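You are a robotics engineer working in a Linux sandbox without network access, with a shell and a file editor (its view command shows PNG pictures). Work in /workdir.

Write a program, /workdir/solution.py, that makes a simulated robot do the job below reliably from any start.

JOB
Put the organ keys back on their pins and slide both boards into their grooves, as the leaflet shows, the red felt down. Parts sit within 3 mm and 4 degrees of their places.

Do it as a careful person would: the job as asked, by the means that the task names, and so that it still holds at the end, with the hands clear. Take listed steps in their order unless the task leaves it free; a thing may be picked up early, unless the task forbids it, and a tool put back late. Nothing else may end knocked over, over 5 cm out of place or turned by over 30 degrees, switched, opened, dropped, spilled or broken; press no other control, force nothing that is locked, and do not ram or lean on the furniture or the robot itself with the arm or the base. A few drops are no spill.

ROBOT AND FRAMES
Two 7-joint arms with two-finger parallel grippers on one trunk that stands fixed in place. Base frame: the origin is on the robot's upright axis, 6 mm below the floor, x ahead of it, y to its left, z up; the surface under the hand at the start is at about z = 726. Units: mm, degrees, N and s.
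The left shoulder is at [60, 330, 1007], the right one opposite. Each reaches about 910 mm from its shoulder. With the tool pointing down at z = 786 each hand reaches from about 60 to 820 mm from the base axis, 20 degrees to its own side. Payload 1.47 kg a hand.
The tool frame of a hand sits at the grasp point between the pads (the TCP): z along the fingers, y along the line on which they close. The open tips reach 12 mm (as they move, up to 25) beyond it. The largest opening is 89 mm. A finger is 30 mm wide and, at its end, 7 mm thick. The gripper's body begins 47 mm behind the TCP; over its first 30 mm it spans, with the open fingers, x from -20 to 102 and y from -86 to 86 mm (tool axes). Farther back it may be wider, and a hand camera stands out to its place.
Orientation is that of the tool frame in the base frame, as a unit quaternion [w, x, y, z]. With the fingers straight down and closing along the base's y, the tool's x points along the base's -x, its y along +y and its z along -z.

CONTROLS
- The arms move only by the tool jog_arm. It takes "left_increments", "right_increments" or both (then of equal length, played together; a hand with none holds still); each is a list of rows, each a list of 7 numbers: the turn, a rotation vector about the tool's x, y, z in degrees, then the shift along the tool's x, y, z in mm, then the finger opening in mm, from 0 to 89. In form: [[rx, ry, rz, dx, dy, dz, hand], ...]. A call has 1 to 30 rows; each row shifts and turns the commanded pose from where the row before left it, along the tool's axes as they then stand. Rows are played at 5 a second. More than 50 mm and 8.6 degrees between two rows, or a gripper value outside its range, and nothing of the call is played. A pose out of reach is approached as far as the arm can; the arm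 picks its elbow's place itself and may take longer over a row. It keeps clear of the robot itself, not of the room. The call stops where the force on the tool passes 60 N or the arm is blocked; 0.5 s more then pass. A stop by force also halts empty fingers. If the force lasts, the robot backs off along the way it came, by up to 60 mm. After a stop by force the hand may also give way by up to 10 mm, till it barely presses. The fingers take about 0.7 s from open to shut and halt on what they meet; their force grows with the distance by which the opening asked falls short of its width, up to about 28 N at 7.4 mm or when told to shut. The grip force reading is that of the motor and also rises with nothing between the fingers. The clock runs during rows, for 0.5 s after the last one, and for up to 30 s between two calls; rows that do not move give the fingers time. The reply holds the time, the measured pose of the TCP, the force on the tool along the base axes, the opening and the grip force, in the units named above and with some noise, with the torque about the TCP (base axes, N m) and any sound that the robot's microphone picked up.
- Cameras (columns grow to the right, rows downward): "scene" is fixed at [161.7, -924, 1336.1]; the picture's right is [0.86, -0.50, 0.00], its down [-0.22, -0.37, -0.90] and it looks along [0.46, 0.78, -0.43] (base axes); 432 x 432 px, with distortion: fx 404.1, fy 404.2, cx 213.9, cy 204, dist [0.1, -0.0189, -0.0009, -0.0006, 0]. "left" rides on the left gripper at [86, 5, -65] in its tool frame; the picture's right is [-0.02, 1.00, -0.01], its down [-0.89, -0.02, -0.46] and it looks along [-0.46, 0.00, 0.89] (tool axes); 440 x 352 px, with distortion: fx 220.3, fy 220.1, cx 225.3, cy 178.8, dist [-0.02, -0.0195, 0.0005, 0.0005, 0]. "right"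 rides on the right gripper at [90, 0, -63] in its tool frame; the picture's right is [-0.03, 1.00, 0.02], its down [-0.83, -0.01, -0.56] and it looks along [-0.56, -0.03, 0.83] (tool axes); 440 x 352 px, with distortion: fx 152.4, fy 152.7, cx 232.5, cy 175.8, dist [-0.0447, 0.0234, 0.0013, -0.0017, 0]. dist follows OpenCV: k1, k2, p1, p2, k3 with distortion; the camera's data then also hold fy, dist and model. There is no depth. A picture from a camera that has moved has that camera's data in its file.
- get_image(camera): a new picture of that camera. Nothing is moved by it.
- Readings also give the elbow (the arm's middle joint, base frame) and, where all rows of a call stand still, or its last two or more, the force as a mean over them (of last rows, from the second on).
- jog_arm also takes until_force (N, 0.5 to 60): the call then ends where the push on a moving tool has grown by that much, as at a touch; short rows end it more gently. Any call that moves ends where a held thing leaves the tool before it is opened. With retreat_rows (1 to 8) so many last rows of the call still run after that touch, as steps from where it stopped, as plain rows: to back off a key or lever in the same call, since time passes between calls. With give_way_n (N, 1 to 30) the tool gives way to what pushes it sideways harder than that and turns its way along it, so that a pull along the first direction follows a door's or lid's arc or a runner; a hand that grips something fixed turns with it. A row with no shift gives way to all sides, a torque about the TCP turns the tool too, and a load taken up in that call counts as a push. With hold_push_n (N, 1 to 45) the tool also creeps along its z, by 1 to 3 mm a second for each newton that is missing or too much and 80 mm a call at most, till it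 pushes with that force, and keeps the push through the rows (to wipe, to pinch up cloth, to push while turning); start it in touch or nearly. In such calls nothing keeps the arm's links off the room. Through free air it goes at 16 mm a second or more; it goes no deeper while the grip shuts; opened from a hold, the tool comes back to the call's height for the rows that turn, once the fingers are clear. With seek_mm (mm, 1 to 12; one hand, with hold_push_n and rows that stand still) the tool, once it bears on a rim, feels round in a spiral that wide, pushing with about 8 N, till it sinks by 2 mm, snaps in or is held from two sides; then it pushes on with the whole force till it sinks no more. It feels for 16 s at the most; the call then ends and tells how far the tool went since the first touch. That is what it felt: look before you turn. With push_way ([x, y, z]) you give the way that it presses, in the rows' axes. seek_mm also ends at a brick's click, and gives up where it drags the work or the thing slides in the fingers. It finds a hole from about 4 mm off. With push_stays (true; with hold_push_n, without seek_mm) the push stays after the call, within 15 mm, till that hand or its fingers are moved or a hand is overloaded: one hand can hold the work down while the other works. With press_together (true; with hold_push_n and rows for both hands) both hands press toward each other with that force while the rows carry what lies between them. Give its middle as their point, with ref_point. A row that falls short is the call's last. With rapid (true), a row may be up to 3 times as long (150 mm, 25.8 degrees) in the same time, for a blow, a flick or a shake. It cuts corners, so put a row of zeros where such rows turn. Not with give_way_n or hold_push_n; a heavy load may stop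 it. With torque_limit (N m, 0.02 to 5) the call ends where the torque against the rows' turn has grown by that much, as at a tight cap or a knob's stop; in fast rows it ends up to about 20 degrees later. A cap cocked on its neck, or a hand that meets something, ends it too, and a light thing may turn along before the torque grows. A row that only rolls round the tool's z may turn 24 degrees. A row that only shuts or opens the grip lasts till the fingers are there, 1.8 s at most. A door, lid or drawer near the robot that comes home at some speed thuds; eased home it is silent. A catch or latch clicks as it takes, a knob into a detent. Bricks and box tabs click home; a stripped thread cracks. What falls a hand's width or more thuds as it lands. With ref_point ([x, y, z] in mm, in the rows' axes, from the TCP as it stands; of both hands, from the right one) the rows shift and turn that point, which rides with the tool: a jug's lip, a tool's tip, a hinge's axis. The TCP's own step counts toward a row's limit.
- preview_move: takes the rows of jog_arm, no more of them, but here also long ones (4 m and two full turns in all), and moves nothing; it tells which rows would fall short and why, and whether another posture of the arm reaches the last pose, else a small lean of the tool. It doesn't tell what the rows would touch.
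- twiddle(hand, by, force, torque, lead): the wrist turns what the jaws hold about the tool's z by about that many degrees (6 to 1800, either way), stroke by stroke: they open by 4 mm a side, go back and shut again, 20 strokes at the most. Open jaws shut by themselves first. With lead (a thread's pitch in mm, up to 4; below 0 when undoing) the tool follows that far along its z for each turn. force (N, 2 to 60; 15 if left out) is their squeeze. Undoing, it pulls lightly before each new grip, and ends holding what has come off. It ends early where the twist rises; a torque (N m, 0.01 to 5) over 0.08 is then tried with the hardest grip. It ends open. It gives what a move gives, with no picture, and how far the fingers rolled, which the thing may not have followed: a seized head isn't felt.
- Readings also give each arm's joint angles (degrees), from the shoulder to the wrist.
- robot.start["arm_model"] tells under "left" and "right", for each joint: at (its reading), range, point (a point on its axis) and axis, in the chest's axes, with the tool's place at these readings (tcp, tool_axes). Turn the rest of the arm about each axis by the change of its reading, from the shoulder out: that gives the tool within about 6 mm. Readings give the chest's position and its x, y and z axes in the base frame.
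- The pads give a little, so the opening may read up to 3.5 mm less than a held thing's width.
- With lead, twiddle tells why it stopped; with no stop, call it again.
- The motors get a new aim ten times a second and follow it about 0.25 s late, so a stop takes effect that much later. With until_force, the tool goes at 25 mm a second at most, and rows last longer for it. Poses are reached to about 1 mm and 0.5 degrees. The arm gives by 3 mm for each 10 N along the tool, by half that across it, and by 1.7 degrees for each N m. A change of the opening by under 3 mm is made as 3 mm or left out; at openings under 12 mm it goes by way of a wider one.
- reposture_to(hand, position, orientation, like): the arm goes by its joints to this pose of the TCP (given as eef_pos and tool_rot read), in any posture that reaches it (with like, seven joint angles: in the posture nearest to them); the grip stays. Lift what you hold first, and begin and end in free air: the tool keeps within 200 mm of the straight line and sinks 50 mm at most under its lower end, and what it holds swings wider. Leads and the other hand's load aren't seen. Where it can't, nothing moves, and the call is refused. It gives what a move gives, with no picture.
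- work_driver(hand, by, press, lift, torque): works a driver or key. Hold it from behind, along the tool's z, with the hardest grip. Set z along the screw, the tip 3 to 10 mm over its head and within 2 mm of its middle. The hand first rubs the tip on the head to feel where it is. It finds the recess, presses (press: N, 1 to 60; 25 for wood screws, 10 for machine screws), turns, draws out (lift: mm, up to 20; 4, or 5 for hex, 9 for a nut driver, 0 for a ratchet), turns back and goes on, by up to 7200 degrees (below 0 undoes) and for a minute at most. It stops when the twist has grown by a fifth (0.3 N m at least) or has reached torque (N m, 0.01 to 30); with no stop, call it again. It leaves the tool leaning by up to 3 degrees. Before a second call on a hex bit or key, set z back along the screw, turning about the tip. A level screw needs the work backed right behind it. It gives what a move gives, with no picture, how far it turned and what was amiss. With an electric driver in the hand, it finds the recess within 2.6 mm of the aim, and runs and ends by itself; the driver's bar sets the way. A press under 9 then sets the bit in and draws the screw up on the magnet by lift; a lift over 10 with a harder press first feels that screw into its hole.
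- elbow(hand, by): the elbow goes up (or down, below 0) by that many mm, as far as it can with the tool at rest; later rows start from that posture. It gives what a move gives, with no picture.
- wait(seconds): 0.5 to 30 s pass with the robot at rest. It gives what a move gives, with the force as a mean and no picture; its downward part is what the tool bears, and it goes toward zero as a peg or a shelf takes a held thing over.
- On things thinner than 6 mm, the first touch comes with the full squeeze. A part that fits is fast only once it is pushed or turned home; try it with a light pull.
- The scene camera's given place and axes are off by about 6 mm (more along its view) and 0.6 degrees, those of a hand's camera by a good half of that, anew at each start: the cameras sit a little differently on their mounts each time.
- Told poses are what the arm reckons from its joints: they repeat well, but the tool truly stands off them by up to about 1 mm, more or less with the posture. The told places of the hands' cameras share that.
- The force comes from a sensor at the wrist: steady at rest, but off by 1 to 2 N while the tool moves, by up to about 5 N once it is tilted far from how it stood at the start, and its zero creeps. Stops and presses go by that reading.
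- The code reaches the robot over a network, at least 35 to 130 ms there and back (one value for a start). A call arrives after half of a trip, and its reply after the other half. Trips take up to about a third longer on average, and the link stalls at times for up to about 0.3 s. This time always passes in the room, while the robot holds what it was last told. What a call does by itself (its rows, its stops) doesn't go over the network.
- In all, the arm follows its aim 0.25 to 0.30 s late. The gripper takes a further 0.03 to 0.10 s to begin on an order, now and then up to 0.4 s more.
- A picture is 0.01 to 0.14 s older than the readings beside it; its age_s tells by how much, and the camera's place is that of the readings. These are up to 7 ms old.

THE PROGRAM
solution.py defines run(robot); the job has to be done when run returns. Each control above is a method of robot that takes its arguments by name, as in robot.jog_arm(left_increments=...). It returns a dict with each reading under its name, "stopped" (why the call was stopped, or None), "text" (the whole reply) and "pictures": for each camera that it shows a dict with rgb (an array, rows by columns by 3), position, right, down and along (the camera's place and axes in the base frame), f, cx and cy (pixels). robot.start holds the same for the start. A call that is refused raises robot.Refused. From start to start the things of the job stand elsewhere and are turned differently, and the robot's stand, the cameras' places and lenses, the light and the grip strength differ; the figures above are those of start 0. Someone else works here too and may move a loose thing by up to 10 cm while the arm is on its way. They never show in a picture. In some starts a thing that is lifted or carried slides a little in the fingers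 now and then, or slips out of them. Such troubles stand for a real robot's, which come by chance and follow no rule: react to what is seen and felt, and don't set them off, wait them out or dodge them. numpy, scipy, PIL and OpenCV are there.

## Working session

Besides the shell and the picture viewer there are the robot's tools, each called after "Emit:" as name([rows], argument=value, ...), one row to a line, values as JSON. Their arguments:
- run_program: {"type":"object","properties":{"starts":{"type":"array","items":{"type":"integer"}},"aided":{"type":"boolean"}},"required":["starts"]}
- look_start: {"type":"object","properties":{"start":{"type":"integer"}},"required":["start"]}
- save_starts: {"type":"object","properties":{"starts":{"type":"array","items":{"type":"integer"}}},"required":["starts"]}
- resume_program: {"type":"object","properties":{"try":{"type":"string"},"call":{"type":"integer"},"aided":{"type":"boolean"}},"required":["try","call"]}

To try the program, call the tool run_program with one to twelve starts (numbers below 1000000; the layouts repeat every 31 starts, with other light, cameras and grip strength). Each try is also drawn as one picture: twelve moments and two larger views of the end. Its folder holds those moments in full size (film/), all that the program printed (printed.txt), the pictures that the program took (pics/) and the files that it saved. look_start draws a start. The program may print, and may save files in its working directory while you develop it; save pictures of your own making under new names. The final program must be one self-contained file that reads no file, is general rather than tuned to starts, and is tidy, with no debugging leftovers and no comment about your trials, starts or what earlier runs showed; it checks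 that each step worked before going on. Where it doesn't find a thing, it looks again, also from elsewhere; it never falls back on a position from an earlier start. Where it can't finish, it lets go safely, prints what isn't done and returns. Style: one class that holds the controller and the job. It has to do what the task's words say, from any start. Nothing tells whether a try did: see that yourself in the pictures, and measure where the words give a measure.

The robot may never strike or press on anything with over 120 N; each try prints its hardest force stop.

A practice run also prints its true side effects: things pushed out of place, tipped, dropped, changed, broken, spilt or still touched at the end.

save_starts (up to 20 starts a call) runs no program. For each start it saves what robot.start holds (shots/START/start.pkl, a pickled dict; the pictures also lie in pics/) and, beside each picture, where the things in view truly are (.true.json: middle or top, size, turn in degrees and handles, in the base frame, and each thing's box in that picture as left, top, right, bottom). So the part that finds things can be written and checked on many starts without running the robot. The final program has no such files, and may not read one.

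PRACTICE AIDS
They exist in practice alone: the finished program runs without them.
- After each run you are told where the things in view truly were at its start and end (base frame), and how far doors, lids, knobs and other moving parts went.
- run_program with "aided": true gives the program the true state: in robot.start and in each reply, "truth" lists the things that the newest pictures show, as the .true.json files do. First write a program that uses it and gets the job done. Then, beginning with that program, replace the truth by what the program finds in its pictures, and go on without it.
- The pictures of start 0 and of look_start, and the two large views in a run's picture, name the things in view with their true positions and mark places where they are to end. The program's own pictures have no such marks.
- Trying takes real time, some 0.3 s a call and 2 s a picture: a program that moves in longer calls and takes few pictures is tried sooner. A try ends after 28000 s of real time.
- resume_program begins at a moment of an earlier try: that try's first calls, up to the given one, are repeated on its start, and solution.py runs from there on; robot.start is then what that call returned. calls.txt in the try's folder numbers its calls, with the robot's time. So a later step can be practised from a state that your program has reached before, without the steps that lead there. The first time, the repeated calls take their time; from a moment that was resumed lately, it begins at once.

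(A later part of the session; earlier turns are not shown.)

```bash
cd /workdir && cat src/a_geometry.py src/b_models.py
```

```text
"""Puts the organ keys on their pins and slides both boards into their grooves.

The frame, the keys and the boards are modelled as sets of boxes. They are found in
top-down projections of the hand cameras' pictures and then measured by fitting the
models' edges to those pictures. Lengths are in mm and angles in degrees; poses are
4 x 4 matrices in the base frame.
"""
from itertools import product
from types import SimpleNamespace

import cv2
import numpy as np
from numpy.linalg import inv, norm
from scipy.optimize import linear_sum_assignment
from scipy.spatial.transform import Rotation

SIDE = {"left": 1, "right": -1}
DOWN = np.diag([1.0, -1.0, -1.0, 1.0])


def shift(x=0.0, y=0.0, z=0.0):
    pose = np.eye(4)
    pose[:3, 3] = x, y, z
    return pose


def turn(heading=0.0, roll=0.0, pitch=0.0):
    """Turns about z, then about the new x, then raises that x by the pitch."""
    pose = np.eye(4)
    pose[:3, :3] = Rotation.from_euler("ZXY", (heading, roll, -pitch), degrees=True).as_matrix()
    return pose


def angles(pose):
    """Heading, roll and pitch of a pose."""
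    return Rotation.from_matrix(pose[:3, :3]).as_euler("ZXY", degrees=True) * (1, 1, -1)


def step_of(six):
    return shift(*six[:3]) @ turn(*six[3:6])


def apply(pose, points):
    return np.asarray(points) @ pose[:3, :3].T + pose[:3, 3]


def wrap(angle):
    return (angle + 180) % 360 - 180


# ---------------------------------------------------------------- the things

# Nominal sizes; the true ones differ by a common scale. The frame's axes: x to the rear,
# y to the left, z up from the table. A key has the x of its place and its holes on y = 0.
WALNUT, PALLET, FELT, BRASS = (55, 25, 15), (90, 45, 20), (125, 22, 30), (60, 22, 12)
CREAM, WHITE, BLACK = (205, 180, 135), (230, 225, 215), (10, 8, 8)
CHERRY, ROSEWOOD = (135, 60, 28), (70, 30, 18)
PIN_X, PIN_TOP, FELT_TOP, TRAY_FLOOR = (53.3, 113.3), 57.3, 29.5, 6.0
PIN_Y = {"C": 87.29, "C#": 73.86, "D": 58.75, "D#": 43.64, "E": 30.21, "F": 16.79, "F#": 3.36,
         "G": -10.07, "G#": -23.5, "A": -36.93, "A#": -50.36, "B": -63.79, "C'": -82.25}
# White keys: half the tail's width, and how far the head is set off to the left.
WHITE_KEYS = {"C": (6.25, -4.95), "D": (7.9, 0), "E": (6.25, 4.95), "F": (6.25, -4.95),
              "G": (6.25, -1.68), "A": (6.25, 1.68), "B": (6.25, 4.95), "C'": (11.2, 0)}
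# Boards: x of the groove, z of its floor and of its mouth, and the board's height.
BOARDS = {"front board": (-122.5, 20.7, 48, 22), "stop board": (35.2, 49, 74, 36)}
LEAFLET_ORDER = ["C#", "D#", "F#", "G#", "A#", *WHITE_KEYS, *BOARDS]


def blocks_of(name):
    """The boxes of a thing, each as (x0, x1, y0, y1, z0, z1, colour)."""
    if name == "front board":
        return [(-102.5, 102.5, -6, 6, 0, 22, CHERRY)]
    if name == "stop board":
        return [(-102.5, 102.5, -6, 6, 0, 36, ROSEWOOD)]
    if name in PIN_Y:
        holes = [(x - 2.75, x + 2.75, -1.9, 1.9, -0.02, 16.02, BLACK) for x in PIN_X]
        if name not in WHITE_KEYS:
            return holes + [(-61.7, 127.2, -6.25, 6.25, 0, 16, CREAM), (-57.4, 24.4, -5, 5, 16, 29, BLACK)]
        half, offset = WHITE_KEYS[name]
        head = (-113.3, -63.1, offset - 11.2, offset + 11.2)
        return holes + [(-63.1, 127.1, -half, half, 0, 16, CREAM), (*head, 0, 16, CREAM),
                        (-63.1, 27.3, -half, half, 16, 17.5, WHITE), (*head, 16, 17.5, WHITE)]
    blocks = [(-136.7, 136.5, -112.8, 112.8, 0, 20.7, WALNUT)]
    for x0, x1, rim in (43, 124.8, 3), (-57.3, -33, 2.6):
        blocks += [(x0, x1, -94.8, 94.8, 20.7, 27.6, CREAM), (x0 + rim, x1 - rim, -94.8, 94.8, 27.6, FELT_TOP, FELT)]
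    for x0, x1, inner, top in ((-136.5, -129.3, 95, 48), (-129.3, -115.7, 103.3, 48), (-115.7, 42, 95, 48),
                               (15.3, 28.4, 95, 74), (28.4, 42, 103.3, 74), (42, 136.5, 95, 74)):
        blocks += [(x0, x1, y0, y1, 20.7, top, WALNUT) for y0, y1 in ((inner, 112.6), (-112.6, -inner))]
    for y in PIN_Y.values():
        blocks += [(x - 1.2, x + 1.2, y - 1.5, y + 1.5, FELT_TOP, PIN_TOP - 2, BRASS) for x in PIN_X]
        blocks.append((-25, 27.2 + 0.06 * y, y - 4, y + 4, 20.7, 22, PALLET))
    return blocks


def make_body(name, scale, pose):
    """A thing's boxes, their colours, and points with directions along their edges."""
    blocks = blocks_of(name)
    boxes = scale * np.array([block[:6] for block in blocks]).reshape(-1, 3, 2)
    points, directions = [], []
    for box, axis, first, second in product(boxes, range(3), (0, 1), (0, 1)):
        length = box[axis, 1] - box[axis, 0]
        count = int(np.sqrt(length) + length / 20 - 1) if length > 6 else int(length > 3.3)
        count += 3 * (axis == 1 and length > 6 and name != "frame")
        for share in (np.arange(count) + 0.7) / (count + 0.4):
            points.append(np.roll([box[axis, 0] + share * length, box[axis - 2, first], box[axis - 1, second]], axis))
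            directions.append(np.eye(3)[axis])
    return SimpleNamespace(name=name, pose=pose, boxes=boxes, colours=np.array([block[6] for block in blocks], float),
                           points=np.array(points), directions=np.array(directions),
                           low=boxes[:, :, 0].min(0), high=boxes[:, :, 1].max(0))


def first_hit(eye, targets, bodies):
    """Colour (NaN for none) of what each ray meets first, and how far on to its target."""
    colour, share = np.full(targets.shape, np.nan), np.full(len(targets), np.inf)

    def crossing(origin, rays, boxes):
        with np.errstate(divide="ignore", invalid="ignore"):
            low, high = ((boxes[:, :, i] - origin).T[:, None] / rays.T[:, :, None] for i in (0, 1))
        entries = np.minimum(low, high)
        entry = entries.max(0)
        return np.where((entry > 0) & (entry < np.maximum(low, high).min(0)), entry, np.inf), entries

    for body in bodies:
        local = inv(body.pose)
        origin, rays = apply(local, eye), (targets - eye) @ local[:3, :3].T
        near = np.flatnonzero(crossing(origin, rays, np.array([[body.low, body.high]]).transpose(0, 2, 1))[0][:, 0] < share)
        entry, entries = crossing(origin, rays[near], body.boxes)
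        hit = np.flatnonzero(entry.min(1) < share[near])
        box = entry[hit].argmin(1)
        upward = np.abs(body.pose[2, entries[:, hit, box].argmax(0)])
        colour[near[hit]] = body.colours[box] * (0.55 + 0.45 * upward)[:, None]
        share[near[hit]] = entry[hit, box]
    return colour, share


def tip_length(opening):
    """How far the fingertips reach beyond the TCP."""
    return np.interp(opening, (14, 30, 60, 89), (25.2, 24.6, 20.5, 12.5))


# ---------------------------------------------------------------- vision

def camera_of(view):
    return view.told @ view.trim


def project(view, points):
    local = apply(inv(camera_of(view)), points)
    x, y = (local[..., i] / np.maximum(local[..., 2], 5) for i in (0, 1))
    k1, k2, p1, p2, k3 = view.dist
    r2 = np.minimum(x * x + y * y, view.widest)
    gain = 1 + r2 * (k1 + r2 * (k2 + r2 * k3))
    bent = np.stack([x * gain + 2 * p1 * x * y + p2 * (r2 + 2 * x * x),
                     y * gain + 2 * p2 * x * y + p1 * (r2 + 2 * y * y)], -1)
    return bent * view.focal + view.centre


def sample(image, pixels, how=cv2.INTER_LINEAR):
    grid = np.clip(pixels, -9, 9999).astype(np.float32)
    if not grid.size:
        return np.zeros(pixels.shape[:-1] + image.shape[2:])
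    return cv2.remap(image, grid.reshape(len(grid), -1, 2), None, how).reshape(pixels.shape[:-1] + image.shape[2:])


def told_camera(picture):
    pose = shift(*picture["position"])
    pose[:3, :3] = np.transpose([picture[axis] for axis in ("right", "down", "along")])
    return pose


def make_view(picture, trim, tool, opening):
    """A picture with its camera, and a mask of what the gripper leaves free in it."""
    focal = np.array([picture["f"], picture.get("fy", picture["f"])])
    centre = np.array([picture["cx"], picture["cy"]])
    view = SimpleNamespace(rgb=np.float32(picture["rgb"]), told=told_camera(picture),
                           trim=trim, focal=focal, centre=centre, dist=picture.get("dist", np.zeros(5)),
                           widest=1.3 * np.sum((centre / focal) ** 2))
    view.free = np.pad(np.ones(np.subtract(view.rgb.shape[:2], 2), np.float32), 1)
    half, tip = opening / 2, tip_length(opening)
    outlines = [(16, [(half, tip + 1), (half + 9, tip + 1), (half + 19, tip - 42), (half, tip - 42)]),
                (16, [(half, tip - 42), (half + 22, tip - 35), (86, -50), (half, -60)]),
                (38, [(0, -47), (48, -47), (48, -70), (0, -70)])]
    for (depth, outline), side in product(outlines, (1, -1)):
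        pixels = project(view, apply(tool, [(x, side * y, z) for x in (-depth, depth) for y, z in outline]))
        cv2.fillConvexPoly(view.free, cv2.convexHull(np.int32(pixels)), 0)
    view.free = cv2.erode(view.free, np.ones((7, 7)))
    return view


def match_edges(view, body, others, reach):
    """Pairs the body's visible edge points with picture edges up to `reach` pixels off."""
    eye = camera_of(view)[:3, 3]
    points = apply(body.pose, body.points)
    seen = np.flatnonzero(sample(view.free, project(view, points)) > 0.9)
    points, directions = points[seen], body.directions[seen] @ body.pose[:3, :3].T
    across = np.cross(points - eye, directions)
    slant = norm(across, axis=1) / norm(points - eye, axis=1)
    across /= norm(across, axis=1, keepdims=True) + 1e-9
    (before, near), (after, far) = (first_hit(eye, points + k * across, [body, *others]) for k in (-0.1, 0.1))
    expected = after - before
    visible = (np.abs(np.minimum(near, far) - 1) < 0.004) & ~(norm(expected, axis=1) < 5) & (slant > 0.3)
    points, directions, expected = points[visible], directions[visible], expected[visible]

    pixels = project(view, points)
    along = project(view, points + 0.1 * directions) - pixels
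    along /= norm(along, axis=1, keepdims=True) + 1e-9
    normals = along @ [[0, 1], [-1, 0]]
    offsets = np.arange(-reach - 1, reach + 1.1, 0.5)
    line = pixels[:, None] + offsets[:, None] * normals[:, None]
    rgb = cv2.GaussianBlur(view.rgb, (0, 0), max(0.6, reach / 6))
    profile = sum(sample(rgb, line + k * along[:, None], cv2.INTER_CUBIC) for k in (-1.2, 0, 1.2)) / 3
    change = (profile[:, 2:] - profile[:, :-2]) * 8 / np.sqrt(profile.mean((1, 2), keepdims=True).clip(0) + 15)
    slope = norm(2 * change - change.mean(2, keepdims=True), axis=2) * ~(np.sum(change * expected[:, None], 2) < 0)
    left, middle, right = slope[:, :-2], slope[:, 1:-1], slope[:, 2:]
    peaks = middle * ((middle >= left) & (middle > right))
    places = offsets[2:-2] + 0.25 * (right - left) / np.maximum(2 * middle - left - right, 1e-3)
    best = np.arange(len(peaks)), np.argmax(np.sqrt(peaks) * np.exp(-1.2 * (offsets[2:-2] / reach) ** 2), 1)
    return SimpleNamespace(view=view, points=body.points[seen[visible]], normals=normals, expected=expected,
                           directions=body.directions[seen[visible]],
                           pixels=pixels + places[best][:, None] * normals,
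                           weights=np.clip((peaks[best] - 3) / 13, 0, 1))


def fit(body, views, others, adjust, spread, reaches):
    """Robust least squares of the body's edges over the unknowns that `adjust` applies.

    `spread` is how far each unknown is expected to lie from zero. Returns the share of the
    visible edges that the pictures bear out.
    """
    spread = np.array(spread, float)
    unknowns = np.zeros(len(spread))

    def errors(values):
        adjust(values * spread)
        return np.concatenate([np.sum((project(m.view, apply(body.pose, m.points)) - m.pixels) * m.normals, 1)
                               for m in matches])

    for reach in reaches:
        matches = [match_edges(view, body, others, reach) for view in views]
        strength = np.concatenate([m.weights for m in matches])
        error = errors(unknowns)
        slopes = np.transpose([(errors(unknowns + 1e-3 * unit) - error) * 1e3 for unit in np.eye(len(spread))])
        step = np.zeros(len(spread))
        for width in reach * np.geomspace(0.8, 0.25, 12):
            weighted = slopes.T * strength / (1 + ((error + slopes @ step) / width) ** 2) ** 1.5
            step = np.linalg.solve(weighted @ slopes + np.eye(len(spread)), -weighted @ error - unknowns)
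        unknowns += step
        error = errors(unknowns)
    body.matches = matches
    return np.sum(np.sqrt(strength) / (1 + (error / 0.8) ** 2) ** 2) / (len(error) + 10)


def fit_pose(body, views, others, spread, reaches=(4, 3, 2)):
    """Fits the pose about the body's middle; `spread` is for x, y, z, heading, roll and pitch."""
    middle = shift(*(body.low + body.high) / 2)
    start = body.pose @ middle

    def adjust(values):
        body.pose = start @ step_of(values) @ inv(middle)

    return fit(body, views, others, adjust, spread, reaches)


def plan_view(view, middle, height, size, grain):
    """The picture as seen from above on a level plane: colours, mask and the points shown."""
    steps = np.arange(-size / 2, size / 2 + 0.1, grain)
    points = np.stack(np.meshgrid(middle[0] + steps, middle[1] + steps, [height]), -1)[:, :, 0]
    pixels = project(view, points)
    return sample(view.rgb, pixels), sample(view.free, pixels), points


def turned(image, heading):
    """A plan view turned so that its rows run along the heading."""
    size = len(image)
    return cv2.warpAffine(np.float32(image), cv2.getRotationMatrix2D(((size - 1) / 2,) * 2, float(heading), 1), (size, size))


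def spot_frame(view, bodies, table, scales, middle, size, headings):
    """Best match of the frame's inside, with the parts fitted so far: (score, pose, scale)."""

    def features(rgb):
        red, green, blue = np.moveaxis(np.sqrt(rgb), 2, 0)
        both = np.float32(np.dstack([red + green + blue, 3 * (red - 1.5 * green)]))
        return cv2.GaussianBlur(both, (0, 0), 1) - 0.8 * cv2.GaussianBlur(both, (0, 0), 6)

    colours, free, points = plan_view(view, middle, table + FELT_TOP, size, 3)
    colours, pose, patterns, found = features(colours), bodies[0].pose, [], []
    for scale in scales:
        grid = np.stack(np.meshgrid(np.arange(-127, 128), np.arange(-106, 107), [FELT_TOP]), -1)[:, :, 0] / scale
        drawn = first_hit(apply(pose, (0, 0, 1e5)), apply(pose, grid.reshape(-1, 3)), bodies)[0].reshape(grid.shape)
        patterns.append((scale, features(cv2.resize(np.nan_to_num(drawn, nan=30), (85, 71), interpolation=cv2.INTER_AREA))))
    for heading in headings:
        image, places = turned(colours, heading), turned(points, heading)[35:-35, 42:-42]
        shown = cv2.blur(turned(free, heading), (85, 71))[35:-35, 42:-42]
        for scale, pattern in patterns:
            scores = cv2.matchTemplate(image, pattern, cv2.TM_CCOEFF_NORMED) * np.minimum(shown / 0.7, 1)
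            _, score, _, (column, row) = cv2.minMaxLoc(scores)
            found.append((score, shift(*places[row, column, :2], table) @ turn(heading), scale))
    return max(found, key=lambda match: match[0])
```

```bash
cd /workdir && cat src/c_parts.py src/z_dev.py
```

```text
def spot_holes(view, height, scale):
    """Poses of keys that would explain pairs of dark holes in a bright, even strip."""
    colours, free, points = plan_view(view, camera_of(view)[:2, 3], height, 560, 1)
    grey = colours.mean(2)
    smooth = cv2.GaussianBlur(grey, (0, 0), 1.7)
    xx, yy, xy = (cv2.Sobel(smooth, -1, *order, scale=0.25) for order in ((2, 0), (0, 2), (1, 1)))
    dip = ((xx + yy) / 2 - np.hypot((xx - yy) / 2, xy)) / (cv2.dilate(smooth, np.ones((9, 9))) + 60) * (free > 0.9)
    rows, columns = np.nonzero((dip > 0.003) & (dip == cv2.dilate(dip, np.ones((7, 7)))))
    spots = np.c_[columns, rows]
    spacing = (PIN_X[1] - PIN_X[0]) * scale
    found = []
    for i, j in np.argwhere(np.triu(np.abs(norm(spots[:, None] - spots, axis=2) - spacing) < 4)):
        way = spots[j] - spots[i]
        strip = sample(grey, spots[i] + np.linspace(0.13, 0.87, 15)[:, None] * way)
        beyond = sample(grey, spots[i] + np.array([[-0.12], [1.12]]) * way)
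        depth = min(strip.min(), beyond.min()) - max(grey[rows[i], columns[i]], grey[rows[j], columns[j]])
        score = (depth - 0.5 * np.ptp(strip)) / (strip.mean() + 60)
        if score > 0.15:
            middle = (points[rows[i], columns[i]] + points[rows[j], columns[j]]) / 2
            found.append((score, shift(*middle) @ turn(np.degrees(np.arctan2(way[1], way[0])))))
    return sorted(found, key=lambda match: -match[0])


def spot_bars(views, height, length, known):
    """Poses of the strips of this length that stand out most, apart from the known things."""
    middle = np.mean([camera_of(view)[:3, 3] for view in views], 0)
    total, count = 0, 0
    for view in views:
        colours, free, points = plan_view(view, middle, height, 700, 2.5)
        eye, logs = camera_of(view)[:3, 3], np.log(colours + 10)
        unexplained = first_hit(eye, points.reshape(-1, 3), known)[1].reshape(free.shape) > 2
        weight = cv2.erode(free * unexplained, np.ones((3, 3))) * ((eye[2] - height) / norm(points - eye, axis=2)) ** 4
        total = total + weight[..., None] * np.dstack([logs[..., 0] - logs[..., 1], logs.mean(2)])
        count = count + weight
    shown = np.minimum(count / 0.1, 1)
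    layers = np.dstack([total * (shown / (count + 1e-6))[..., None], shown])
    piece, found = round(length / 15), []
    for heading in np.arange(0, 180, 2):
        strip = cv2.blur(turned(layers, heading), (piece, 3))
        colour = strip[..., :2] / (strip[..., 2:] + 1e-6)
        contrast = 0
        for k in 6, -6:
            excess, sure = colour - np.roll(colour, k, 0), np.minimum(2 * np.roll(strip[..., 2], k, 0), 1)
            standing = np.clip(np.maximum(excess[..., 0], 0.12 * np.abs(excess[..., 1])), 0, 0.3)
            contrast = contrast + np.log(0.02 + strip[..., 2] * (sure * standing + (1 - sure) * 0.04))
        scores = sum(np.roll(contrast, round(k * piece), 1) for k in np.arange(-2.5, 3))
        places = turned(points, heading)
        for _ in range(2):
            _, score, _, (column, row) = cv2.minMaxLoc(scores)
            found.append((score, shift(*places[row, column]) @ turn(heading)))
            scores[max(row - 4, 0):row + 5] = -np.inf
    best = []
    for _, pose in sorted(found, key=lambda match: -match[0]):
        if all(np.any(np.abs((inv(other) @ pose)[:2, 3]) > (70, 12)) for other in best):
            best.append(pose)
    return best[:4]


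def best_views(views, body, count):
    """The views that show most of the body, from near."""
    points = apply(body.pose, body.points)
    return sorted(views, key=lambda view: -sample(view.free, project(view, points)).mean() ** 2
                  / norm(camera_of(view)[:3, 3] - body.pose[:3, 3]))[:count]


# ---------------------------------------------------------------- the arms

def six_of(tool):
    """A tool pose as x, y, z, heading, roll, pitch; all angles zero is straight down, camera ahead."""
    return np.r_[tool[:3, 3], angles(tool @ DOWN)]


def from_shoulder(hand, point):
    return point - (60, 330 * SIDE[hand], 1007)


def spare_reach(hand, tool):
    wrist = from_shoulder(hand, apply(tool, (0, 0, -247)))
    along = wrist @ tool[:3, 2]
    return 648 - np.hypot(along, norm(wrist - along * tool[:3, 2]) - 76)


def within_reach(hand, tool):
    """The pose, drawn toward the shoulder if the arm would fall short of it."""
    for _ in range(200):
        if spare_reach(hand, tool) < 5:
            away = from_shoulder(hand, tool[:3, 3])[:2]
            tool = shift(*-3 * away / norm(away)) @ tool
    return tool


def strain(hand, tool):
    """A cost for stretching the arm and twisting its wrist; infinite beyond their limits."""
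    away, spare = from_shoulder(hand, tool[:3, 3]), spare_reach(hand, tool)
    twist = abs(np.degrees(np.arctan2(tool[1, 0], tool[0, 0]) - np.arctan2(away[1], away[0])))
    if spare < 8 or twist > 145:
        return np.inf
    return max(35 - spare, 0) / 8 + max(twist - 110, 0) / 15


def finger_points(opening):
    """Points on the outside of the fingers and the gripper's body, in the tool frame."""
    half, tip = opening / 2, tip_length(opening)
    points = [(x, half + y, tip - z) for x in (-15, -5, 5, 15) for y, z in product((0, 3.7, 7.5), (0, 7, 15))]
    points += [(x, half + y, tip - z) for x in (-9, 0, 9) for y, z in ((10.5, 8), (13.5, 8), (13.5, 20), (19, 37))]
    points += [(x, 60, -36) for x in (-15, 15)]
    points += [(x, y, -47) for x in (-20, 40, 100) for y in (0, 40)]
    return np.r_[points, np.multiply(points, (1, -1, 1))]


def clearance(points, bodies):
    """Least distance from the points to the bodies; negative if one lies inside."""
    least = np.inf
    for body in bodies:
        local = apply(inv(body.pose), points)
        local = local[np.all((local > body.low - 20) & (local < body.high + 20), 1), None]
        outside = np.maximum(body.boxes[:, :, 0] - local, local - body.boxes[:, :, 1])
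        least = outside.max(2).min(initial=least)
    return least


def shape_of(name):
    """Keys of one shape can take each other's places."""
    return name if name in BOARDS else WHITE_KEYS.get(name, "black")


import pickle, traceback, time
np.set_printoptions(precision=2, suppress=True, linewidth=250)
_S = dict(n=0, calls=0, job=None, shots=[], t=time.time())
def log(*a):
    a = [round(float(x), 2) if isinstance(x, (float, np.floating)) else ' '.join(str(x).split()).replace('[ ', '[') for x in a]
    with open('log.txt', 'a') as f: print(f"{_S['calls']}", *a, file=f)
def shot(job, view, tag):
    v = dict(vars(view)); v['rgb'] = np.uint8(v['rgb']); v['free'] = np.uint8(v['free']); v['trim'] = v['trim'].copy()
    _S['shots'].append(dict(tag=tag, call=_S['calls'], view=v, scale=job.scale, hand=job.hand, tool=job.tool(), table=job.table, nfit=len(job.fitted), held=job.held is not None,
                            bodies=[(b.name, b.pose.copy()) for b in (job.scene() if job.frame else []) + ([job.held] if job.held else [])]))
    log('shot', len(_S['shots']) - 1, tag)
class _Spy:
    def __init__(s, r): s.r = r; s.start = r.start; s.Refused = r.Refused
    def __getattr__(s, n):
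        def f(**kw):
            _S['calls'] += 1; r = getattr(s.r, n)(**kw)
            extra = {k: v for k, v in r.items() if 'sound' in k or 'hear' in k or 'mic' in k}
            if extra: log('SOUND', extra)
            return r
        return f
class _Job(OrganFitter):
    def look(s, *a, **k):
        v = super().look(*a, **k); shot(s, v, 'look'); return v
def run(robot):
    job = _Job(_Spy(robot))
    try: job.run()
    except Exception: log(traceback.format_exc()); print("EXC")
    log('END clock', job.reading['clock'], 'real', time.time() - _S['t'], 'cpu', time.process_time())
    pickle.dump(_S['shots'], open('shots.pkl', 'wb'))
```

```bash
cd /workdir && cat src/d_job.py
```

```text
class OrganFitter:
    """Moves one arm at a time and does the job. A step that fails raises RuntimeError."""

    def __init__(self, robot):
        self.robot, self.reading = robot, robot.start
        self.hand = "left"
        self.aim = {hand: self.tool(hand) for hand in SIDE}
        self.opening = dict.fromkeys(SIDE, 89.0)
        self.mount = {hand: inv(self.tool(hand)) @ told_camera(robot.start["pictures"][hand]) for hand in SIDE}
        self.trim = {hand: np.eye(4) for hand in SIDE}
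        self.table, self.scale = 720.0, 1.0
        self.frame, self.loose, self.fitted = None, [], []
        self.held, self.grip = None, None

    # ------------------------------------------------------------ moving

    def tool(self, hand=None):
        hand = hand or self.hand
        pose = shift(*self.reading[f"{hand}_eef_pos"])
        pose[:3, :3] = Rotation.from_quat(np.roll(self.reading[f"{hand}_tool_rot"], -1)).as_matrix()
        return pose

    def width(self):
        return self.reading[f"{self.hand}_grip_width"]

    def move(self, *way, opening=None, step=40, touch=None):
        """Moves through the poses. With `touch` (N) it stops at that force and tells if it did."""
        if opening is not None:
            self.opening[self.hand] = float(opening)
        rows, now = [], self.aim[self.hand]
        for goal in way:
            start, change = six_of(now), six_of(goal) - six_of(now)
            count = int(np.ceil(max(1, norm(change[:3]) / step, np.abs(change[3:]).sum() / 8.4)))
            for share in np.arange(1, count + 1) / count:
                before, now = now, step_of(start + share * change) @ DOWN
                row = inv(before) @ now
                rows.append([*Rotation.from_matrix(row[:3, :3]).as_rotvec(degrees=True), *row[:3, 3]])
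        rows += [[0] * 6] * (touch is None)
        rows = [[*map(float, row), self.opening[self.hand]] for row in rows]
        guard = {"until_force": touch} if touch else {}
        for first in range(0, len(rows), 30):
            self.reading = self.robot.jog_arm(**{f"{self.hand}_increments": rows[first:first + 30]}, **guard)
            if self.reading["stopped"]:
                break
        stopped, short = self.reading["stopped"], norm(self.tool()[:3, 3] - now[:3, 3]) > 12
        log('  mv', self.hand[0], six_of(now), 'err', six_of(self.tool()) - six_of(now), 'w', self.width(), 'F', self.reading[f"{self.hand}_ft_force"], self.reading[f"{self.hand}_moment"], 'q', np.int32(self.reading[f"{self.hand}_joint angles"]), stopped)  #dbg
        # The commanded pose can't be read; it is taken to lie between the reckoned and the measured one.
        trust = np.repeat((1 if stopped or short else 0.6, 0.5), 3)
        self.aim[self.hand] = step_of(six_of(now) + trust * (six_of(self.tool()) - six_of(now))) @ DOWN
        if self.held and self.width() < 5:
            raise RuntimeError("the part slipped out of the fingers")
        if (stopped and not touch) or (short and not stopped):
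            raise RuntimeError(stopped or "the arm fell short of its aim")
        return bool(stopped)

    def raised(self, tool):
        """The pose above this one at which the hand and its load pass over everything."""
        return within_reach(self.hand, shift(z=max(self.table + 135 - tool[2, 3], 0)) @ tool)

    def travel(self, goal, opening=None):
        self.move(self.raised(self.aim[self.hand]), self.raised(goal), goal, opening=opening)

    def carry(self, goal):
        """Takes the held part to the goal gently, and no higher than it must to clear the things between."""
        start = self.aim[self.hand]
        outline = np.r_[apply(self.grip, self.held.points[::3]), finger_points(self.width())]
        for height in range(26, 120, 8):
            ends = [within_reach(self.hand, shift(z=max(self.table + height - apply(end, outline)[:, 2].min(), 0)) @ end)
                    for end in (start, goal)]
            if all(clearance(apply(step_of(six) @ DOWN, outline), self.scene()) > 11
                   for six in np.linspace(six_of(ends[0]), six_of(ends[1]), 30)):
                break
        self.move(*ends, goal, step=25)

    def settle(self, goal, points, tolerance):
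        """Goes to the goal again and again, until these points of the tool measure true in its x and y."""
        for _ in range(10):
            self.move(goal, step=8)
            if np.all(np.abs(apply(inv(goal) @ self.tool(), points) - points)[:, :2] < tolerance):
                break

    def lower(self, depth, touch, step):
        """Goes straight down and tells if something was touched on the way."""
        return self.move(shift(z=-depth) @ self.aim[self.hand], touch=touch, step=step)

    def rest_pose(self):
        return shift(430, 430 * SIDE[self.hand], 1000) @ turn(pitch=5) @ DOWN

    def use(self, hand):
        """Makes this the working hand, with the other one out of its way."""
        if hand != self.hand:
            self.travel(self.rest_pose(), opening=89)
            self.hand = hand

    def unwind(self):
        """Brings the arm to rest in the posture that leaves its wrist the most room to turn."""
        rest = self.rest_pose()
        self.reading = self.robot.reposture_to(
            hand=self.hand, position=rest[:3, 3].tolist(), like=[0, -20, 0, 135, 0, 55, 0],
            orientation=np.roll(Rotation.from_matrix(rest[:3, :3]).as_quat(), 1).tolist())
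        self.aim[self.hand] = self.tool()

    # ------------------------------------------------------------ looking

    def picture(self):
        picture = self.robot.get_image(camera=self.hand)["pictures"][self.hand]
        return make_view(picture, self.trim[self.hand], self.tool(), self.width())

    def look(self, x, y, height, heading=0.0, tilt=-5.0):
        """A picture from this height over a spot of the table."""
        camera = shift(x, y, self.table + height) @ turn(heading, 0, tilt) @ DOWN @ turn(90)
        self.travel(within_reach(self.hand, camera @ inv(self.mount[self.hand])), opening=89)
        return self.picture()

    def scene(self, without=None):
        return [body for body in (self.frame, *self.fitted, *self.loose) if body is not without]

    def bench(self):
        """The free spot of the table in front of the frame."""
        return shift(max(self.frame.pose[0, 3] - 235, 340), self.frame.pose[1, 3], self.table)

    def calibrate(self):
        """Finds the frame, the parts' scale, the table's height and how both cameras truly sit."""
        results = []
        for hand, side in SIDE.items():
            self.use(hand)
            frame = self.frame = make_body("frame", 1, np.eye(4))
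            for x, y in (580, 80), (660, -40), (600, 250):
                views = [self.look(x, side * y, 380, tilt=0)]
                score, frame.pose, scale = spot_frame(views[0], [frame], self.table, (0.96, 1.04), (660, 0), 800, range(-45, 46, 3))
                log('frame score', score)  #dbg
                if score > 0.45:
                    break
            else:
                raise RuntimeError("the key frame was not found")
            self.travel(self.bench() @ shift(z=55) @ DOWN, opening=14)
            if not self.lower(55, touch=2.5, step=1.5):
                raise RuntimeError("the table was not felt")
            self.table = self.tool()[2, 3] - tip_length(14)
            start = shift(z=self.table - frame.pose[2, 3]) @ frame.pose
            for x, y, height, heading, tilt in ((-110, 0, 230, 0, -10), (-30, -40, 270, 60, -15),
                                                (20, 0, 190, 0, -5), (0, 50, 260, -85, -5)):
                views.append(self.look(*apply(start, (x, side * y, 0))[:2], height, angles(start)[0] + side * heading, tilt))

            def adjust(values):
                frame.pose = start @ shift(*values[:2]) @ turn(values[2]) @ np.diag([scale + values[3]] * 3 + [1])
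                self.trim[hand][:] = step_of(values[4:])

            support = fit(frame, views, [], adjust, (9, 9, 3, 0.05, 3, 3, 4, 0.5, 0.5, 0.5), (12, 9, 6, 4, 3, 2, 2))
            log('calibrated', support, self.table, frame.pose[:3, 3], norm(frame.pose[:3, 0]), self.trim[hand][:3, 3], angles(self.trim[hand]))  #dbg
            if support < 0.35:
                raise RuntimeError("the key frame could not be measured")
            results.append((self.table, norm(frame.pose[:3, 0])))
        self.table, self.scale = np.mean(results, 0)
        self.frame = make_body("frame", self.scale, shift(*frame.pose[:2, 3], self.table) @ turn(angles(frame.pose / results[-1][1])[0]))

    def missing(self):
        return [name for name in LEAFLET_ORDER if all(part.name != name for part in self.fitted)]

    def survey(self):
        """Looks over both trays and the table between them, and lists the loose parts anew."""
        x, y = self.frame.pose[:2, 3]
        groups = []
        for hand in sorted(SIDE, key=lambda hand: hand != self.hand):
            self.use(hand)
            groups.append([self.look(x + ahead, y + SIDE[hand] * aside, height) for ahead, aside, height in
                           ((-220, 70, 250), (-60, 210, 270), (90, 210, 250), (90, 400, 250), (-60, 400, 270))])
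        views = sum(groups, [])
        self.loose = []
        floor, k = self.table + TRAY_FLOOR, self.scale
        spots = []
        for _, pose in sorted((match for view in views for match in spot_holes(view, floor + 16 * k, k)), key=lambda m: -m[0]):
            if all(norm(pose[:3, 3] - other[:3, 3]) > 8 for other in spots):
                spots.append(pose)
        self.identify([name for name in self.missing() if name not in BOARDS], views,
                      [[pose @ turn(way) @ shift(-np.mean(PIN_X) * k, 0, -16 * k) for way in (0, 180)] for pose in spots])
        self.identify([name for name in self.missing() if name in BOARDS], views,
                      [[pose @ shift(along, 0, -11) for along in (-12, -6, 0, 6, 12)]
                       for group in groups for pose in spot_bars(group, floor + 11, 205 * k, self.scene())])

    def identify(self, names, views, sightings):
        """Shares the names out among the sightings, each a list of poses, by how well their shapes fit."""
        table = []
        for poses in sightings:
            best = {}
            for shape, name in {shape_of(name): name for name in names}.items():
                for pose in poses:
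                    part = make_body(name, self.scale, pose)
                    support = fit_pose(part, best_views(views, part, 3), self.scene(), (3, 2, 2, 2, 0.1, 0.1), (4, 2, 2))
                    best[shape] = max(best.get(shape, (-1,)), (support, part.pose), key=lambda entry: entry[0])
            table.append([best[shape_of(name)] for name in names])
        supports = np.reshape([entry[0] for row in table for entry in row], (len(table), len(names)))
        for row, column in zip(*linear_sum_assignment(supports, maximize=True)):
            log('found', names[column], supports[row, column], table[row][column][1][:3, 3], angles(table[row][column][1]))  #dbg
            if supports[row, column] > 0.3:
                self.loose.append(make_body(names[column], self.scale, table[row][column][1]))

    # ------------------------------------------------------------ planning

    def seat(self, name, hand):
        """Where a part belongs. Boards are alike end for end, so they face the way that suits the hand."""
        if name in BOARDS:
            x, z = BOARDS[name][:2]
            return self.frame.pose @ shift(x * self.scale, 0, z * self.scale) @ turn(-90 * SIDE[hand])
        return self.frame.pose @ shift(0, PIN_Y[name] * self.scale, FELT_TOP * self.scale)

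    def thickness(self, name):
        return 2 * self.scale * WHITE_KEYS.get(name, (6.1,))[0]

    def grasps(self, name):
        """Ways to hold a part: (cost, tool pose on the part, opening, whether it can be seated so)."""
        board, k, half = name in BOARDS, self.scale, self.thickness(name) / 2
        balance, top = (0, BOARDS[name][3]) if board else (-9, 17.5) if name in WHITE_KEYS else (14, 16)

        def grasp(x, top, depth, way, pitch, roll):
            cos, sin = np.cos(np.radians(roll)), abs(np.sin(np.radians(roll)))
            over, under = half * cos + 6 * sin, (half + (depth - 6) * sin) / cos
            hold = (shift(x, 0, top * k - 6) @ turn(way, roll)
                    @ shift(0, np.sign(roll) * (over - under) / 2, 6 - depth + 9 * abs(np.sin(np.radians(pitch))))
                    @ turn(pitch=pitch) @ DOWN @ shift(z=-tip_length(2 * half)))
            cost = abs(x - balance) / 15 + abs(pitch) / 8 + abs(roll) / 4 + (12 - depth) * (0.2 + 2 * sin)
            return cost, hold, over + under + 5

        depth = 12 if name == "stop board" else 7.5
        for x, way, pitch in product((0, -20, -40, -60) if board else (-9,), (0, 180)[:1 + board], range(0, 36, 5)):
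            yield *grasp(-x if way else x, top, depth, way, pitch, 0), True
        places = [(x, top) for x in range(-45, 76, 15)]
        if not board and name not in WHITE_KEYS:
            places += [(x, 29) for x in (-35, -20, -5, 10)]
        for place, *manner in product(places, (7, 9.5, 12), (0, 180), (-25, -12, 0, 12, 25),
                                      (0, -12, 12, -22, 22, -30, 30, -38, 38, -46, 46)):
            yield *grasp(*place, *manner), False

    def plan(self, name):
        """The cheapest way to take a part of this shape: to its seat, or else to the bench."""
        x, y = self.frame.pose[:2, 3]
        grasps, options = list(self.grasps(name)), []
        for part in self.loose:
            if shape_of(part.name) != shape_of(name):
                continue
            for (cost, hold, opening, final), hand in product(grasps, SIDE):
                cost += strain(hand, part.pose @ hold) + 2 * (hand != self.hand)
                if final:
                    cost += strain(hand, self.seat(name, hand) @ shift(z=40) @ turn(180 * (hold[0, 0] < 0)) @ hold)
                else:
                    cost += 10 + 100 * (norm(part.pose[:2, 3] - self.bench()[:2, 3]) < 30)
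                if np.isfinite(cost):
                    options.append(SimpleNamespace(cost=cost, part=part, hand=hand, hold=hold, opening=opening, final=final))
        best = None
        for option in sorted(options, key=lambda option: option.cost):
            if best and best.cost <= option.cost:
                break
            points = apply(option.part.pose @ option.hold, finger_points(option.opening))
            option.room = min(clearance(points, self.scene(without=option.part)), clearance(points, [option.part]) + 1,
                              2 * (points[:, 2].min() - option.part.pose[2, 3]))
            by_leaflet = points[(np.abs(points[:, 1] - y) < 250) & (points[:, 2] > self.table + 45), 0] - x - 170
            option.cost += 3 * max(3 - option.room, 0) + by_leaflet.max(initial=0) / 8
            if not best or option.cost < best.cost:
                best = option
        if not best:
            raise RuntimeError("no such part was seen within reach")
        log('plan', name, best.hand, 'final', best.final, 'cost', best.cost, 'room', best.room, six_of(best.hold), best.opening)  #dbg
        return best

    # ------------------------------------------------------------ handling

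    def pick(self, plan):
        """Checks from close by that the part is still there, and closes the fingers on it."""
        part, others = plan.part, self.scene(without=plan.part)
        self.use(plan.hand)
        views = []
        if part.name in BOARDS:
            across = (angles(part.pose)[0] + 30 * SIDE[self.hand]) % 180 - 90 - 30 * SIDE[self.hand]
            views.append(self.look(*apply(shift(*part.pose[:3, 3]) @ turn(across), (-10, 0, 0))[:2], 210, across, -10))
        self.travel(part.pose @ plan.hold @ shift(z=-45), opening=40)
        views.append(self.picture())
        before = part.pose  #dbg
        support = fit_pose(part, views, others, (3, 3, 0.3, 2, 0.2, 0.1), (8, 5, 3, 2))
        log('pick fit', support, (inv(before) @ part.pose)[:3, 3], angles(inv(before) @ part.pose)); shot(self, views[-1], 'pick')  #dbg
        if support < 0.35:
            raise RuntimeError("the part is no longer where it was")
        self.move(part.pose @ plan.hold @ shift(z=-32), opening=plan.opening, step=8)
        self.settle(part.pose @ plan.hold @ shift(z=-32), [(0, 0, 50)], (1.2, 0.6))
        if self.move(self.aim[self.hand] @ shift(z=32), touch=3, step=2.5):
            if (inv(self.tool()) @ part.pose @ plan.hold)[2, 3] > (2.5 if plan.final else 7):
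                raise RuntimeError("the fingers met something beside the part")
            self.move(shift(z=1) @ self.tool())
        self.move(opening=0)
        if abs(self.width() - self.thickness(part.name)) > 9:
            raise RuntimeError("the fingers did not close on the part")
        if part.name in BOARDS and plan.hold[0, 0] < 0:
            part.pose = part.pose @ turn(180)
        # The pads centre the part and turn it parallel to themselves.
        seen = inv(self.tool() @ DOWN) @ part.pose
        heading, _, pitch = angles(seen)
        core = np.array([0, 0, part.high[2] - 8 * self.scale if part.name in BOARDS else 8 * self.scale])
        x, _, z = apply(seen, core)
        self.grip = DOWN @ shift(x, 0, z) @ turn(180 * round(heading / 180), 0, pitch) @ shift(*-core)
        self.loose = [other for other in self.loose if other is not part]
        self.held = part
        log('grip', self.width(), self.thickness(part.name), six_of(inv(self.grip)))  #dbg
        self.move(within_reach(self.hand, shift(z=20) @ self.aim[self.hand]), step=10)

    def release(self):
        """Opens the fingers a little and draws them off the part."""
        part, self.held = self.held, None
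        part.pose = self.tool() @ self.grip
        self.move(opening=self.width() + 5)
        self.move(within_reach(self.hand, shift(z=35) @ self.aim[self.hand]), step=12)
        return part

    def set_down(self):
        """Stands the held part crosswise on the bench, where either hand can take it either way round."""
        heading = -75 * SIDE[self.hand] * np.sign(self.grip[0, 0])
        goal = self.bench() @ turn(heading) @ shift(-(self.held.low[0] + self.held.high[0]) / 2)
        self.carry(shift(z=14) @ goal @ inv(self.grip))
        self.held.pose = self.tool() @ self.grip; shot(self, self.picture(), 'bench')  #dbg
        self.lower(18, touch=2.5, step=1.5)
        part = self.release()
        log('set down', part.pose[2, 3] - self.table)  #dbg
        part.pose[2, 3] = self.table
        self.loose.append(part)

    def check_aim(self):
        """Measures the held part and the frame in one picture, so that the camera's errors cancel."""
        view, part = self.picture(), self.held
        pads = self.tool() @ DOWN @ shift(z=-20)
        trials = []
        for along, pitch in product((0, -4, 4, -9, 9), (0, -4, 4)):
            slid = bool(along or pitch)
            part.pose = pads @ shift(along) @ turn(pitch=pitch) @ inv(pads) @ self.tool() @ self.grip
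            spread = (3, 0.5, 1.5, 0.5, 0.3, 2) if slid else (1, 0.5, 0.4, 0.5, 0.3, 0.4)
            trials.append((fit_pose(part, [view], self.scene(), spread, (6, 4, 2, 2)) - 0.04 * slid, part.pose))
        support, part.pose = max(trials, key=lambda trial: trial[0])
        before = self.tool() @ self.grip  #dbg
        log('held fit', support, trials[0][0], (inv(before) @ part.pose)[:3, 3], angles(inv(before) @ part.pose))  #dbg
        self.grip = inv(self.tool()) @ part.pose
        before = self.frame.pose
        support = fit_pose(self.frame, [view], [part, *self.scene(without=self.frame)], (0.5, 0.5, 0.01, 0.2, 0.01, 0.01))
        log('frame fit', support, (inv(before) @ self.frame.pose)[:3, 3], angles(inv(before) @ self.frame.pose))  #dbg
        for other in self.fitted:
            other.pose = self.frame.pose @ inv(before) @ other.pose
        shot(self, view, 'aim')  #dbg

    def insert(self, name):
        """Threads the held part onto its pins or into its grooves as far as the fingers can follow."""
        k = self.scale
        entry = k * (BOARDS[name][2] - BOARDS[name][1] if name in BOARDS else PIN_TOP - FELT_TOP)
        ends = [(k * x, 0, 0) for x in ((-102, 102) if name in BOARDS else PIN_X)]
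        # Keys go on tail first, and use the play of their holes to keep white heads clear of black keys.
        slope = np.eye(4) if name in BOARDS else shift(-0.4 if name in WHITE_KEYS else 0.4) @ turn(pitch=-1.5)

        def over(height):
            return self.seat(name, self.hand) @ shift(z=height) @ slope @ inv(self.grip)

        self.carry(over(entry + 12))
        for attempt in range(4):
            self.move(over(entry + 12))
            self.check_aim()
            self.settle(over(entry + 5), apply(self.grip, ends), (0.35 if name in BOARDS else 0.6, 0.35))
            fingers = finger_points(self.width() + 5)
            end = next((height for height in np.arange(4, entry, 0.5)
                        if clearance(apply(over(height), fingers), self.scene()) > 0.5), entry)
            self.lower(entry + 5 - end, touch=4, step=1.2)
            left = (inv(self.seat(name, self.hand)) @ self.tool() @ self.grip)
            log('insert', name, attempt, 'entry', entry, 'end', end, 'at', left[:3, 3], angles(left))  #dbg
            self.held.pose = self.tool() @ self.grip; shot(self, self.picture(), 'low')  #dbg
            if left[2, 3] < entry - 4:
                break
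        else:
            raise RuntimeError("it would not go in")
        part = self.release()
        part.name = name
        for _ in range(3):
            if self.measure_seating(part) < 2.5:
                self.fitted.append(part)
                return
            self.press(part)
        raise RuntimeError("it does not sit right")

    def measure_seating(self, part):
        """Looks at the part from aside, and tells how far its higher end stands above its seat."""
        seat, heading, side = self.seat(part.name, self.hand), angles(self.frame.pose)[0], SIDE[self.hand]
        if part.name in BOARDS:
            view = self.look(*apply(seat, (0, -70 * side, 0))[:2], 230, heading, 0)
        else:
            view = self.look(*apply(seat, (30, 75 * (side if abs(PIN_Y[part.name]) < 45 else -np.sign(PIN_Y[part.name])), 0))[:2], 220, heading, -10)
        trials = []
        for height, pitch in [(0, 0), *product((4, 10, 16, 22), (-3, 0, 3))]:
            part.pose = seat @ shift(z=height) @ turn(pitch=pitch)
            trials.append((fit_pose(part, [view], self.scene(without=part), (0.5, 0.2, 1.5, 0.1, 0.5, 1), (3, 2)), part.pose))
        support, part.pose = max(trials, key=lambda trial: trial[0])
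        rise = apply(inv(seat) @ part.pose, [(part.low[0], 0, 0), (part.high[0], 0, 0)])[:, 2]
        log('seating', part.name, support, np.array([t[0] for t in trials]), rise); self.held = part; shot(self, view, 'after'); self.held = None  #dbg
        return rise.max()

    def press(self, part):
        """Pushes a part that has stuck down with the shut fingers, a key between its pins."""
        seat, limit = self.seat(part.name, self.hand), 95 * self.scale - 15.5
        if part.name in BOARDS:
            spot = seat @ shift(z=part.high[2])
        else:
            y = PIN_Y[part.name] * self.scale
            spot = seat @ shift(82 * self.scale, np.clip(y, -limit, limit) - y, 16 * self.scale)
        for pitch in range(15, 41, 5):
            goal = spot @ shift(-9) @ turn(pitch=pitch) @ DOWN @ shift(15, 0, -24)
            if spare_reach(self.hand, shift(z=35) @ goal) > 10:
                break
        self.travel(shift(z=35) @ goal, opening=0)
        self.settle(shift(z=35) @ goal, [(0, 0, 24)], 1)
        self.lower(38, touch=6, step=2)
        log('pressed', (self.tool()[2, 3] - goal[2, 3]))  #dbg

    def run(self):
        for self.hand in SIDE:
            self.unwind()
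        self.calibrate()
        self.survey()
        setbacks = 0
        while self.missing() and setbacks < 4:
            name = self.missing()[0]
            try:
                plan = self.plan(name)
                self.pick(plan)
                self.insert(name) if plan.final else self.set_down()
            except RuntimeError as trouble:
                log('TROUBLE', name, trouble)  #dbg
                setbacks += 1
                self.held = None
                self.move(opening=self.width() + 5)
                self.move(self.raised(self.aim[self.hand]))
                self.survey()
        self.travel(self.rest_pose(), opening=89)


def run(robot):
    OrganFitter(robot).run()
```

```bash
cd /workdir && for s in 0 2 4; do echo == $s; ./L $s 0 999 | grep -e seating -e TROUBLE -e insert -e pressed -e Trace -e SOUND | cut -c1-220 | tail -22; tail -12 $(ls -d runs/*_start$s | tail -1)/log.txt | cut -c1-600 | grep -a Trace; done
```

```text
== 0
112 seating D# 0.55 [0.55 0.48 0.55 0.18 0.27 0.14 0.19 0.19 0.2 0.16 0.18 0.12 0.11] [-1.41 0.03]
136 insert F# 0 entry 27.73 end 4.0 at [-0.73 -0.5 4.28] [0.11 -0.12 -1.79]
141 seating F# 0.6 [0.6 0.56 0.6 0.29 0.24 0.17 0.18 0.19 0.22 0.18 0.2 0.12 0.12] [-0.85 -0.15]
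165 insert G# 0 entry 27.73 end 12.0 at [-0.22 -0.26 10.87] [-0.04 -0.06 -1.22]
170 seating G# 0.58 [0.58 0.47 0.56 0.33 0.27 0.17 0.18 0.18 0.22 0.21 0.17 0.19 0.06] [0.92 0.15]
195 insert A# 0 entry 27.73 end 14.0 at [0.03 -0.12 12.7 ] [0.03 -0.03 -1.65]
200 seating A# 0.47 [0.44 0.47 0.39 0.18 0.11 0.15 0.11 0.17 0.13 0.07 0.13 0.05 0.04] [-0.18 -2.25]
231 insert C 0 entry 27.73 end 20.5 at [-0.4 -0.4 23.24] [-0.03 -0.05 -1.63]
236 seating C 0.64 [0.06 0.33 0.35 0.07 0.38 0.39 0.31 0.24 0.2 0.22 0.64 0.64 0.62] [26.74 18.69]
239 pressed 21.5
241 seating C 0.63 [0.06 0.36 0.4 0.06 0.42 0.42 0.34 0.25 0.22 0.23 0.62 0.63 0.6 ] [26.4 19.52]
244 pressed 21.4
246 seating C 0.6 [0.03 0.27 0.38 0.05 0.41 0.42 0.34 0.27 0.19 0.2 0.6 0.6 0.35] [26.29 20 ]
249 pressed 21.4
249 TROUBLE C it does not sit right
306 insert C 0 entry 27.73 end 20.5 at [-1.65 0.93 31.64] [-0.02 0.42 -1.81]
312 insert C 1 entry 27.73 end 23.0 at [-0.83 0.2 33.08] [0.01 0.07 -1.17]
320 insert C 2 entry 27.73 end 24.0 at [-2.13 -0.97 29.72] [0.01 0 -2.13]
325 insert C 3 entry 27.73 end 25.5 at [0.12 -0.33 31.76] [0.23 0.05 -1.12]
326 TROUBLE C it would not go in
349 TROUBLE C no such part was seen within reach
350 Traceback (most recent call last): File "solution.py", line 850, in run plan = self.plan(name) File "solution.py", line 688, in plan raise RuntimeError("no such part was seen within reach") Runtim
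350 Traceback (most recent call last): File "solution.py", line 850, in run plan = self.plan(name) File "solution.py", line 688, in plan raise RuntimeError("no such part was seen within reach") RuntimeError: no such part was seen within reach During handling of the above exception, another exception occurred: Traceback (most recent call last): File "solution.py", line 892, in run try: job.run() ~~~~~~~^^ File "solution.py", line 857, in run self.move(opening=self.width() + 5) ~~~~~~~~~^^^^^^^^^^^^^^^^^^^^^^^^^^ File "solution.py", line 469, in move self.reading = self.robot.jog_arm(**{f"{self.
== 2
65 insert C# 0 entry 26.28 end 4.0 at [0.16 -0.07 2.64] [-0.12 0.05 -1.67]
70 seating C# 0.51 [0.5 0.51 0.51 0.22 0.3 0.17 0.16 0.19 0.19 0.14 0.15 0.1 0.08] [2.99 -1.83]
73 pressed 0.57
75 seating C# 0.5 [0.5 0.48 0.48 0.23 0.32 0.14 0.15 0.17 0.19 0.14 0.14 0.09 0.08] [0.23 0.2 ]
100 insert D# 0 entry 26.28 end 4.0 at [-0.96 0.38 3.26] [-0.04 -0.12 -1.58]
105 seating D# 0.56 [0.56 0.53 0.56 0.32 0.44 0.3 0.14 0.15 0.19 0.15 0.17 0.1 0.09] [1.54 0.11]
130 insert F# 0 entry 26.28 end 4.0 at [-0.6 -0.28 3.79] [0.19 0 -1.72]
135 seating F# 0.57 [0.57 0.51 0.55 0.39 0.34 0.13 0.16 0.15 0.17 0.15 0.16 0.11 0.08] [0.33 0.17]
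162 insert G# 0 entry 26.28 end 12.5 at [-0.11 0.01 11.78] [0.11 0.43 -1.63]
167 seating G# 0.54 [0.54 0.39 0.51 0.44 0.32 0.12 0.19 0.13 0.17 0.16 0.18 0.1 0.04] [-1.6 0.49]
193 insert A# 0 entry 26.28 end 11.5 at [-0.22 0.22 11.16] [-0.21 0.12 -1.69]
198 seating A# 0.56 [0.56 0.31 0.46 0.11 0.22 0.15 0.17 0.19 0.19 0.11 0.11 0.08 0.08] [-3.16 -1.25]
224 insert C 0 entry 26.28 end 20.0 at [0.06 0.25 21.17] [-0.05 -0.04 -1.32]
229 seating C 0.66 [0.07 0.26 0.2 0.09 0.35 0.31 0.26 0.2 0.37 0.3 0.64 0.66 0.53] [25.75 19.02]
232 pressed 12.88
234 seating C 0.64 [0.53 0.2 0.61 0.64 0.21 0.44 0.6 0.2 0.23 0.22 0.11 0.14 0.21] [-2.64 11.34]
237 pressed 5.58
239 seating C 0.49 [0.28 0.3 0.49 0.46 0.35 0.36 0.25 0.32 0.32 0.24 0.12 0.16 0.18] [4.73 7.42]
242 pressed 0.48
242 TROUBLE C it does not sit right
244 Traceback (most recent call last): File "solution.py", line 852, in run self.insert(name) if plan.final else self.set_down() ~~~~~~~~~~~^^^^^^ File "solution.py", line 806, in insert raise Runtime
244 Traceback (most recent call last): File "solution.py", line 852, in run self.insert(name) if plan.final else self.set_down() ~~~~~~~~~~~^^^^^^ File "solution.py", line 806, in insert raise RuntimeError("it does not sit right") RuntimeError: it does not sit right During handling of the above exception, another exception occurred: Traceback (most recent call last): File "solution.py", line 892, in run try: job.run() ~~~~~~~^^ File "solution.py", line 858, in run self.move(self.raised(self.aim[self.hand])) ~~~~~~~~~^^^^^^^^^^^^^^^^^^^^^^^^^^^^^^^^^^ File "solution.py", line 480, in move raise
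== 4
62 insert C# 0 entry 26.62 end 4.0 at [0.05 -0.42 4.29] [0.13 0.11 -1.6 ]
67 seating C# 0.49 [0.48 0.43 0.49 0.18 0.08 0.17 0.16 0.14 0.16 0.05 0.13 0.08 0.06] [-0.3 0 ]
91 insert D# 0 entry 26.62 end 4.0 at [-0.63 0.32 3.19] [-0.02 -0.37 -1.26]
96 seating D# 0.54 [0.54 0.48 0.54 0.27 0.21 0.11 0.15 0.09 0.14 0.13 0.14 0.1 0.1 ] [0.18 -0.25]
120 insert F# 0 entry 26.62 end 4.0 at [-0.22 -0.21 3.4 ] [0.23 0.23 -1.29]
125 seating F# 0.56 [0.55 0.5 0.56 0.27 0.16 0.09 0.11 0.11 0.12 0.06 0.12 0.09 0.08] [-0.3 0.09]
152 insert G# 0 entry 26.62 end 13.0 at [-0.13 0 11.98] [0.04 -0.03 -1.42]
157 seating G# 0.55 [0.55 0.49 0.55 0.45 0.28 0.09 0.12 0.09 0.18 0.14 0.16 0.15 0.11] [0.65 0.48]
181 insert A# 0 entry 26.62 end 13.5 at [-0.64 0.4 14.28] [0.14 -0.15 -1.21]
186 seating A# 0.45 [0.45 0.45 0.45 0.16 0.28 0.07 0.08 0.18 0.16 0.06 0.13 0.09 0.05] [4.6 -1.29]
189 pressed 0.46
191 seating A# 0.44 [0.43 0.44 0.43 0.16 0.13 0.09 0.08 0.16 0.16 0.07 0.14 0.08 0.05] [3.27 -1.79]
194 pressed 0.46
196 seating A# 0.48 [0.45 0.48 0.44 0.19 0.14 0.06 0.08 0.18 0.16 0.08 0.14 0.1 0.05] [3.75 -1.59]
199 pressed 0.26
199 TROUBLE A# it does not sit right
224 TROUBLE A# the part is no longer where it was
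253 TROUBLE A# the fingers met something beside the part
279 TROUBLE A# the part is no longer where it was
```

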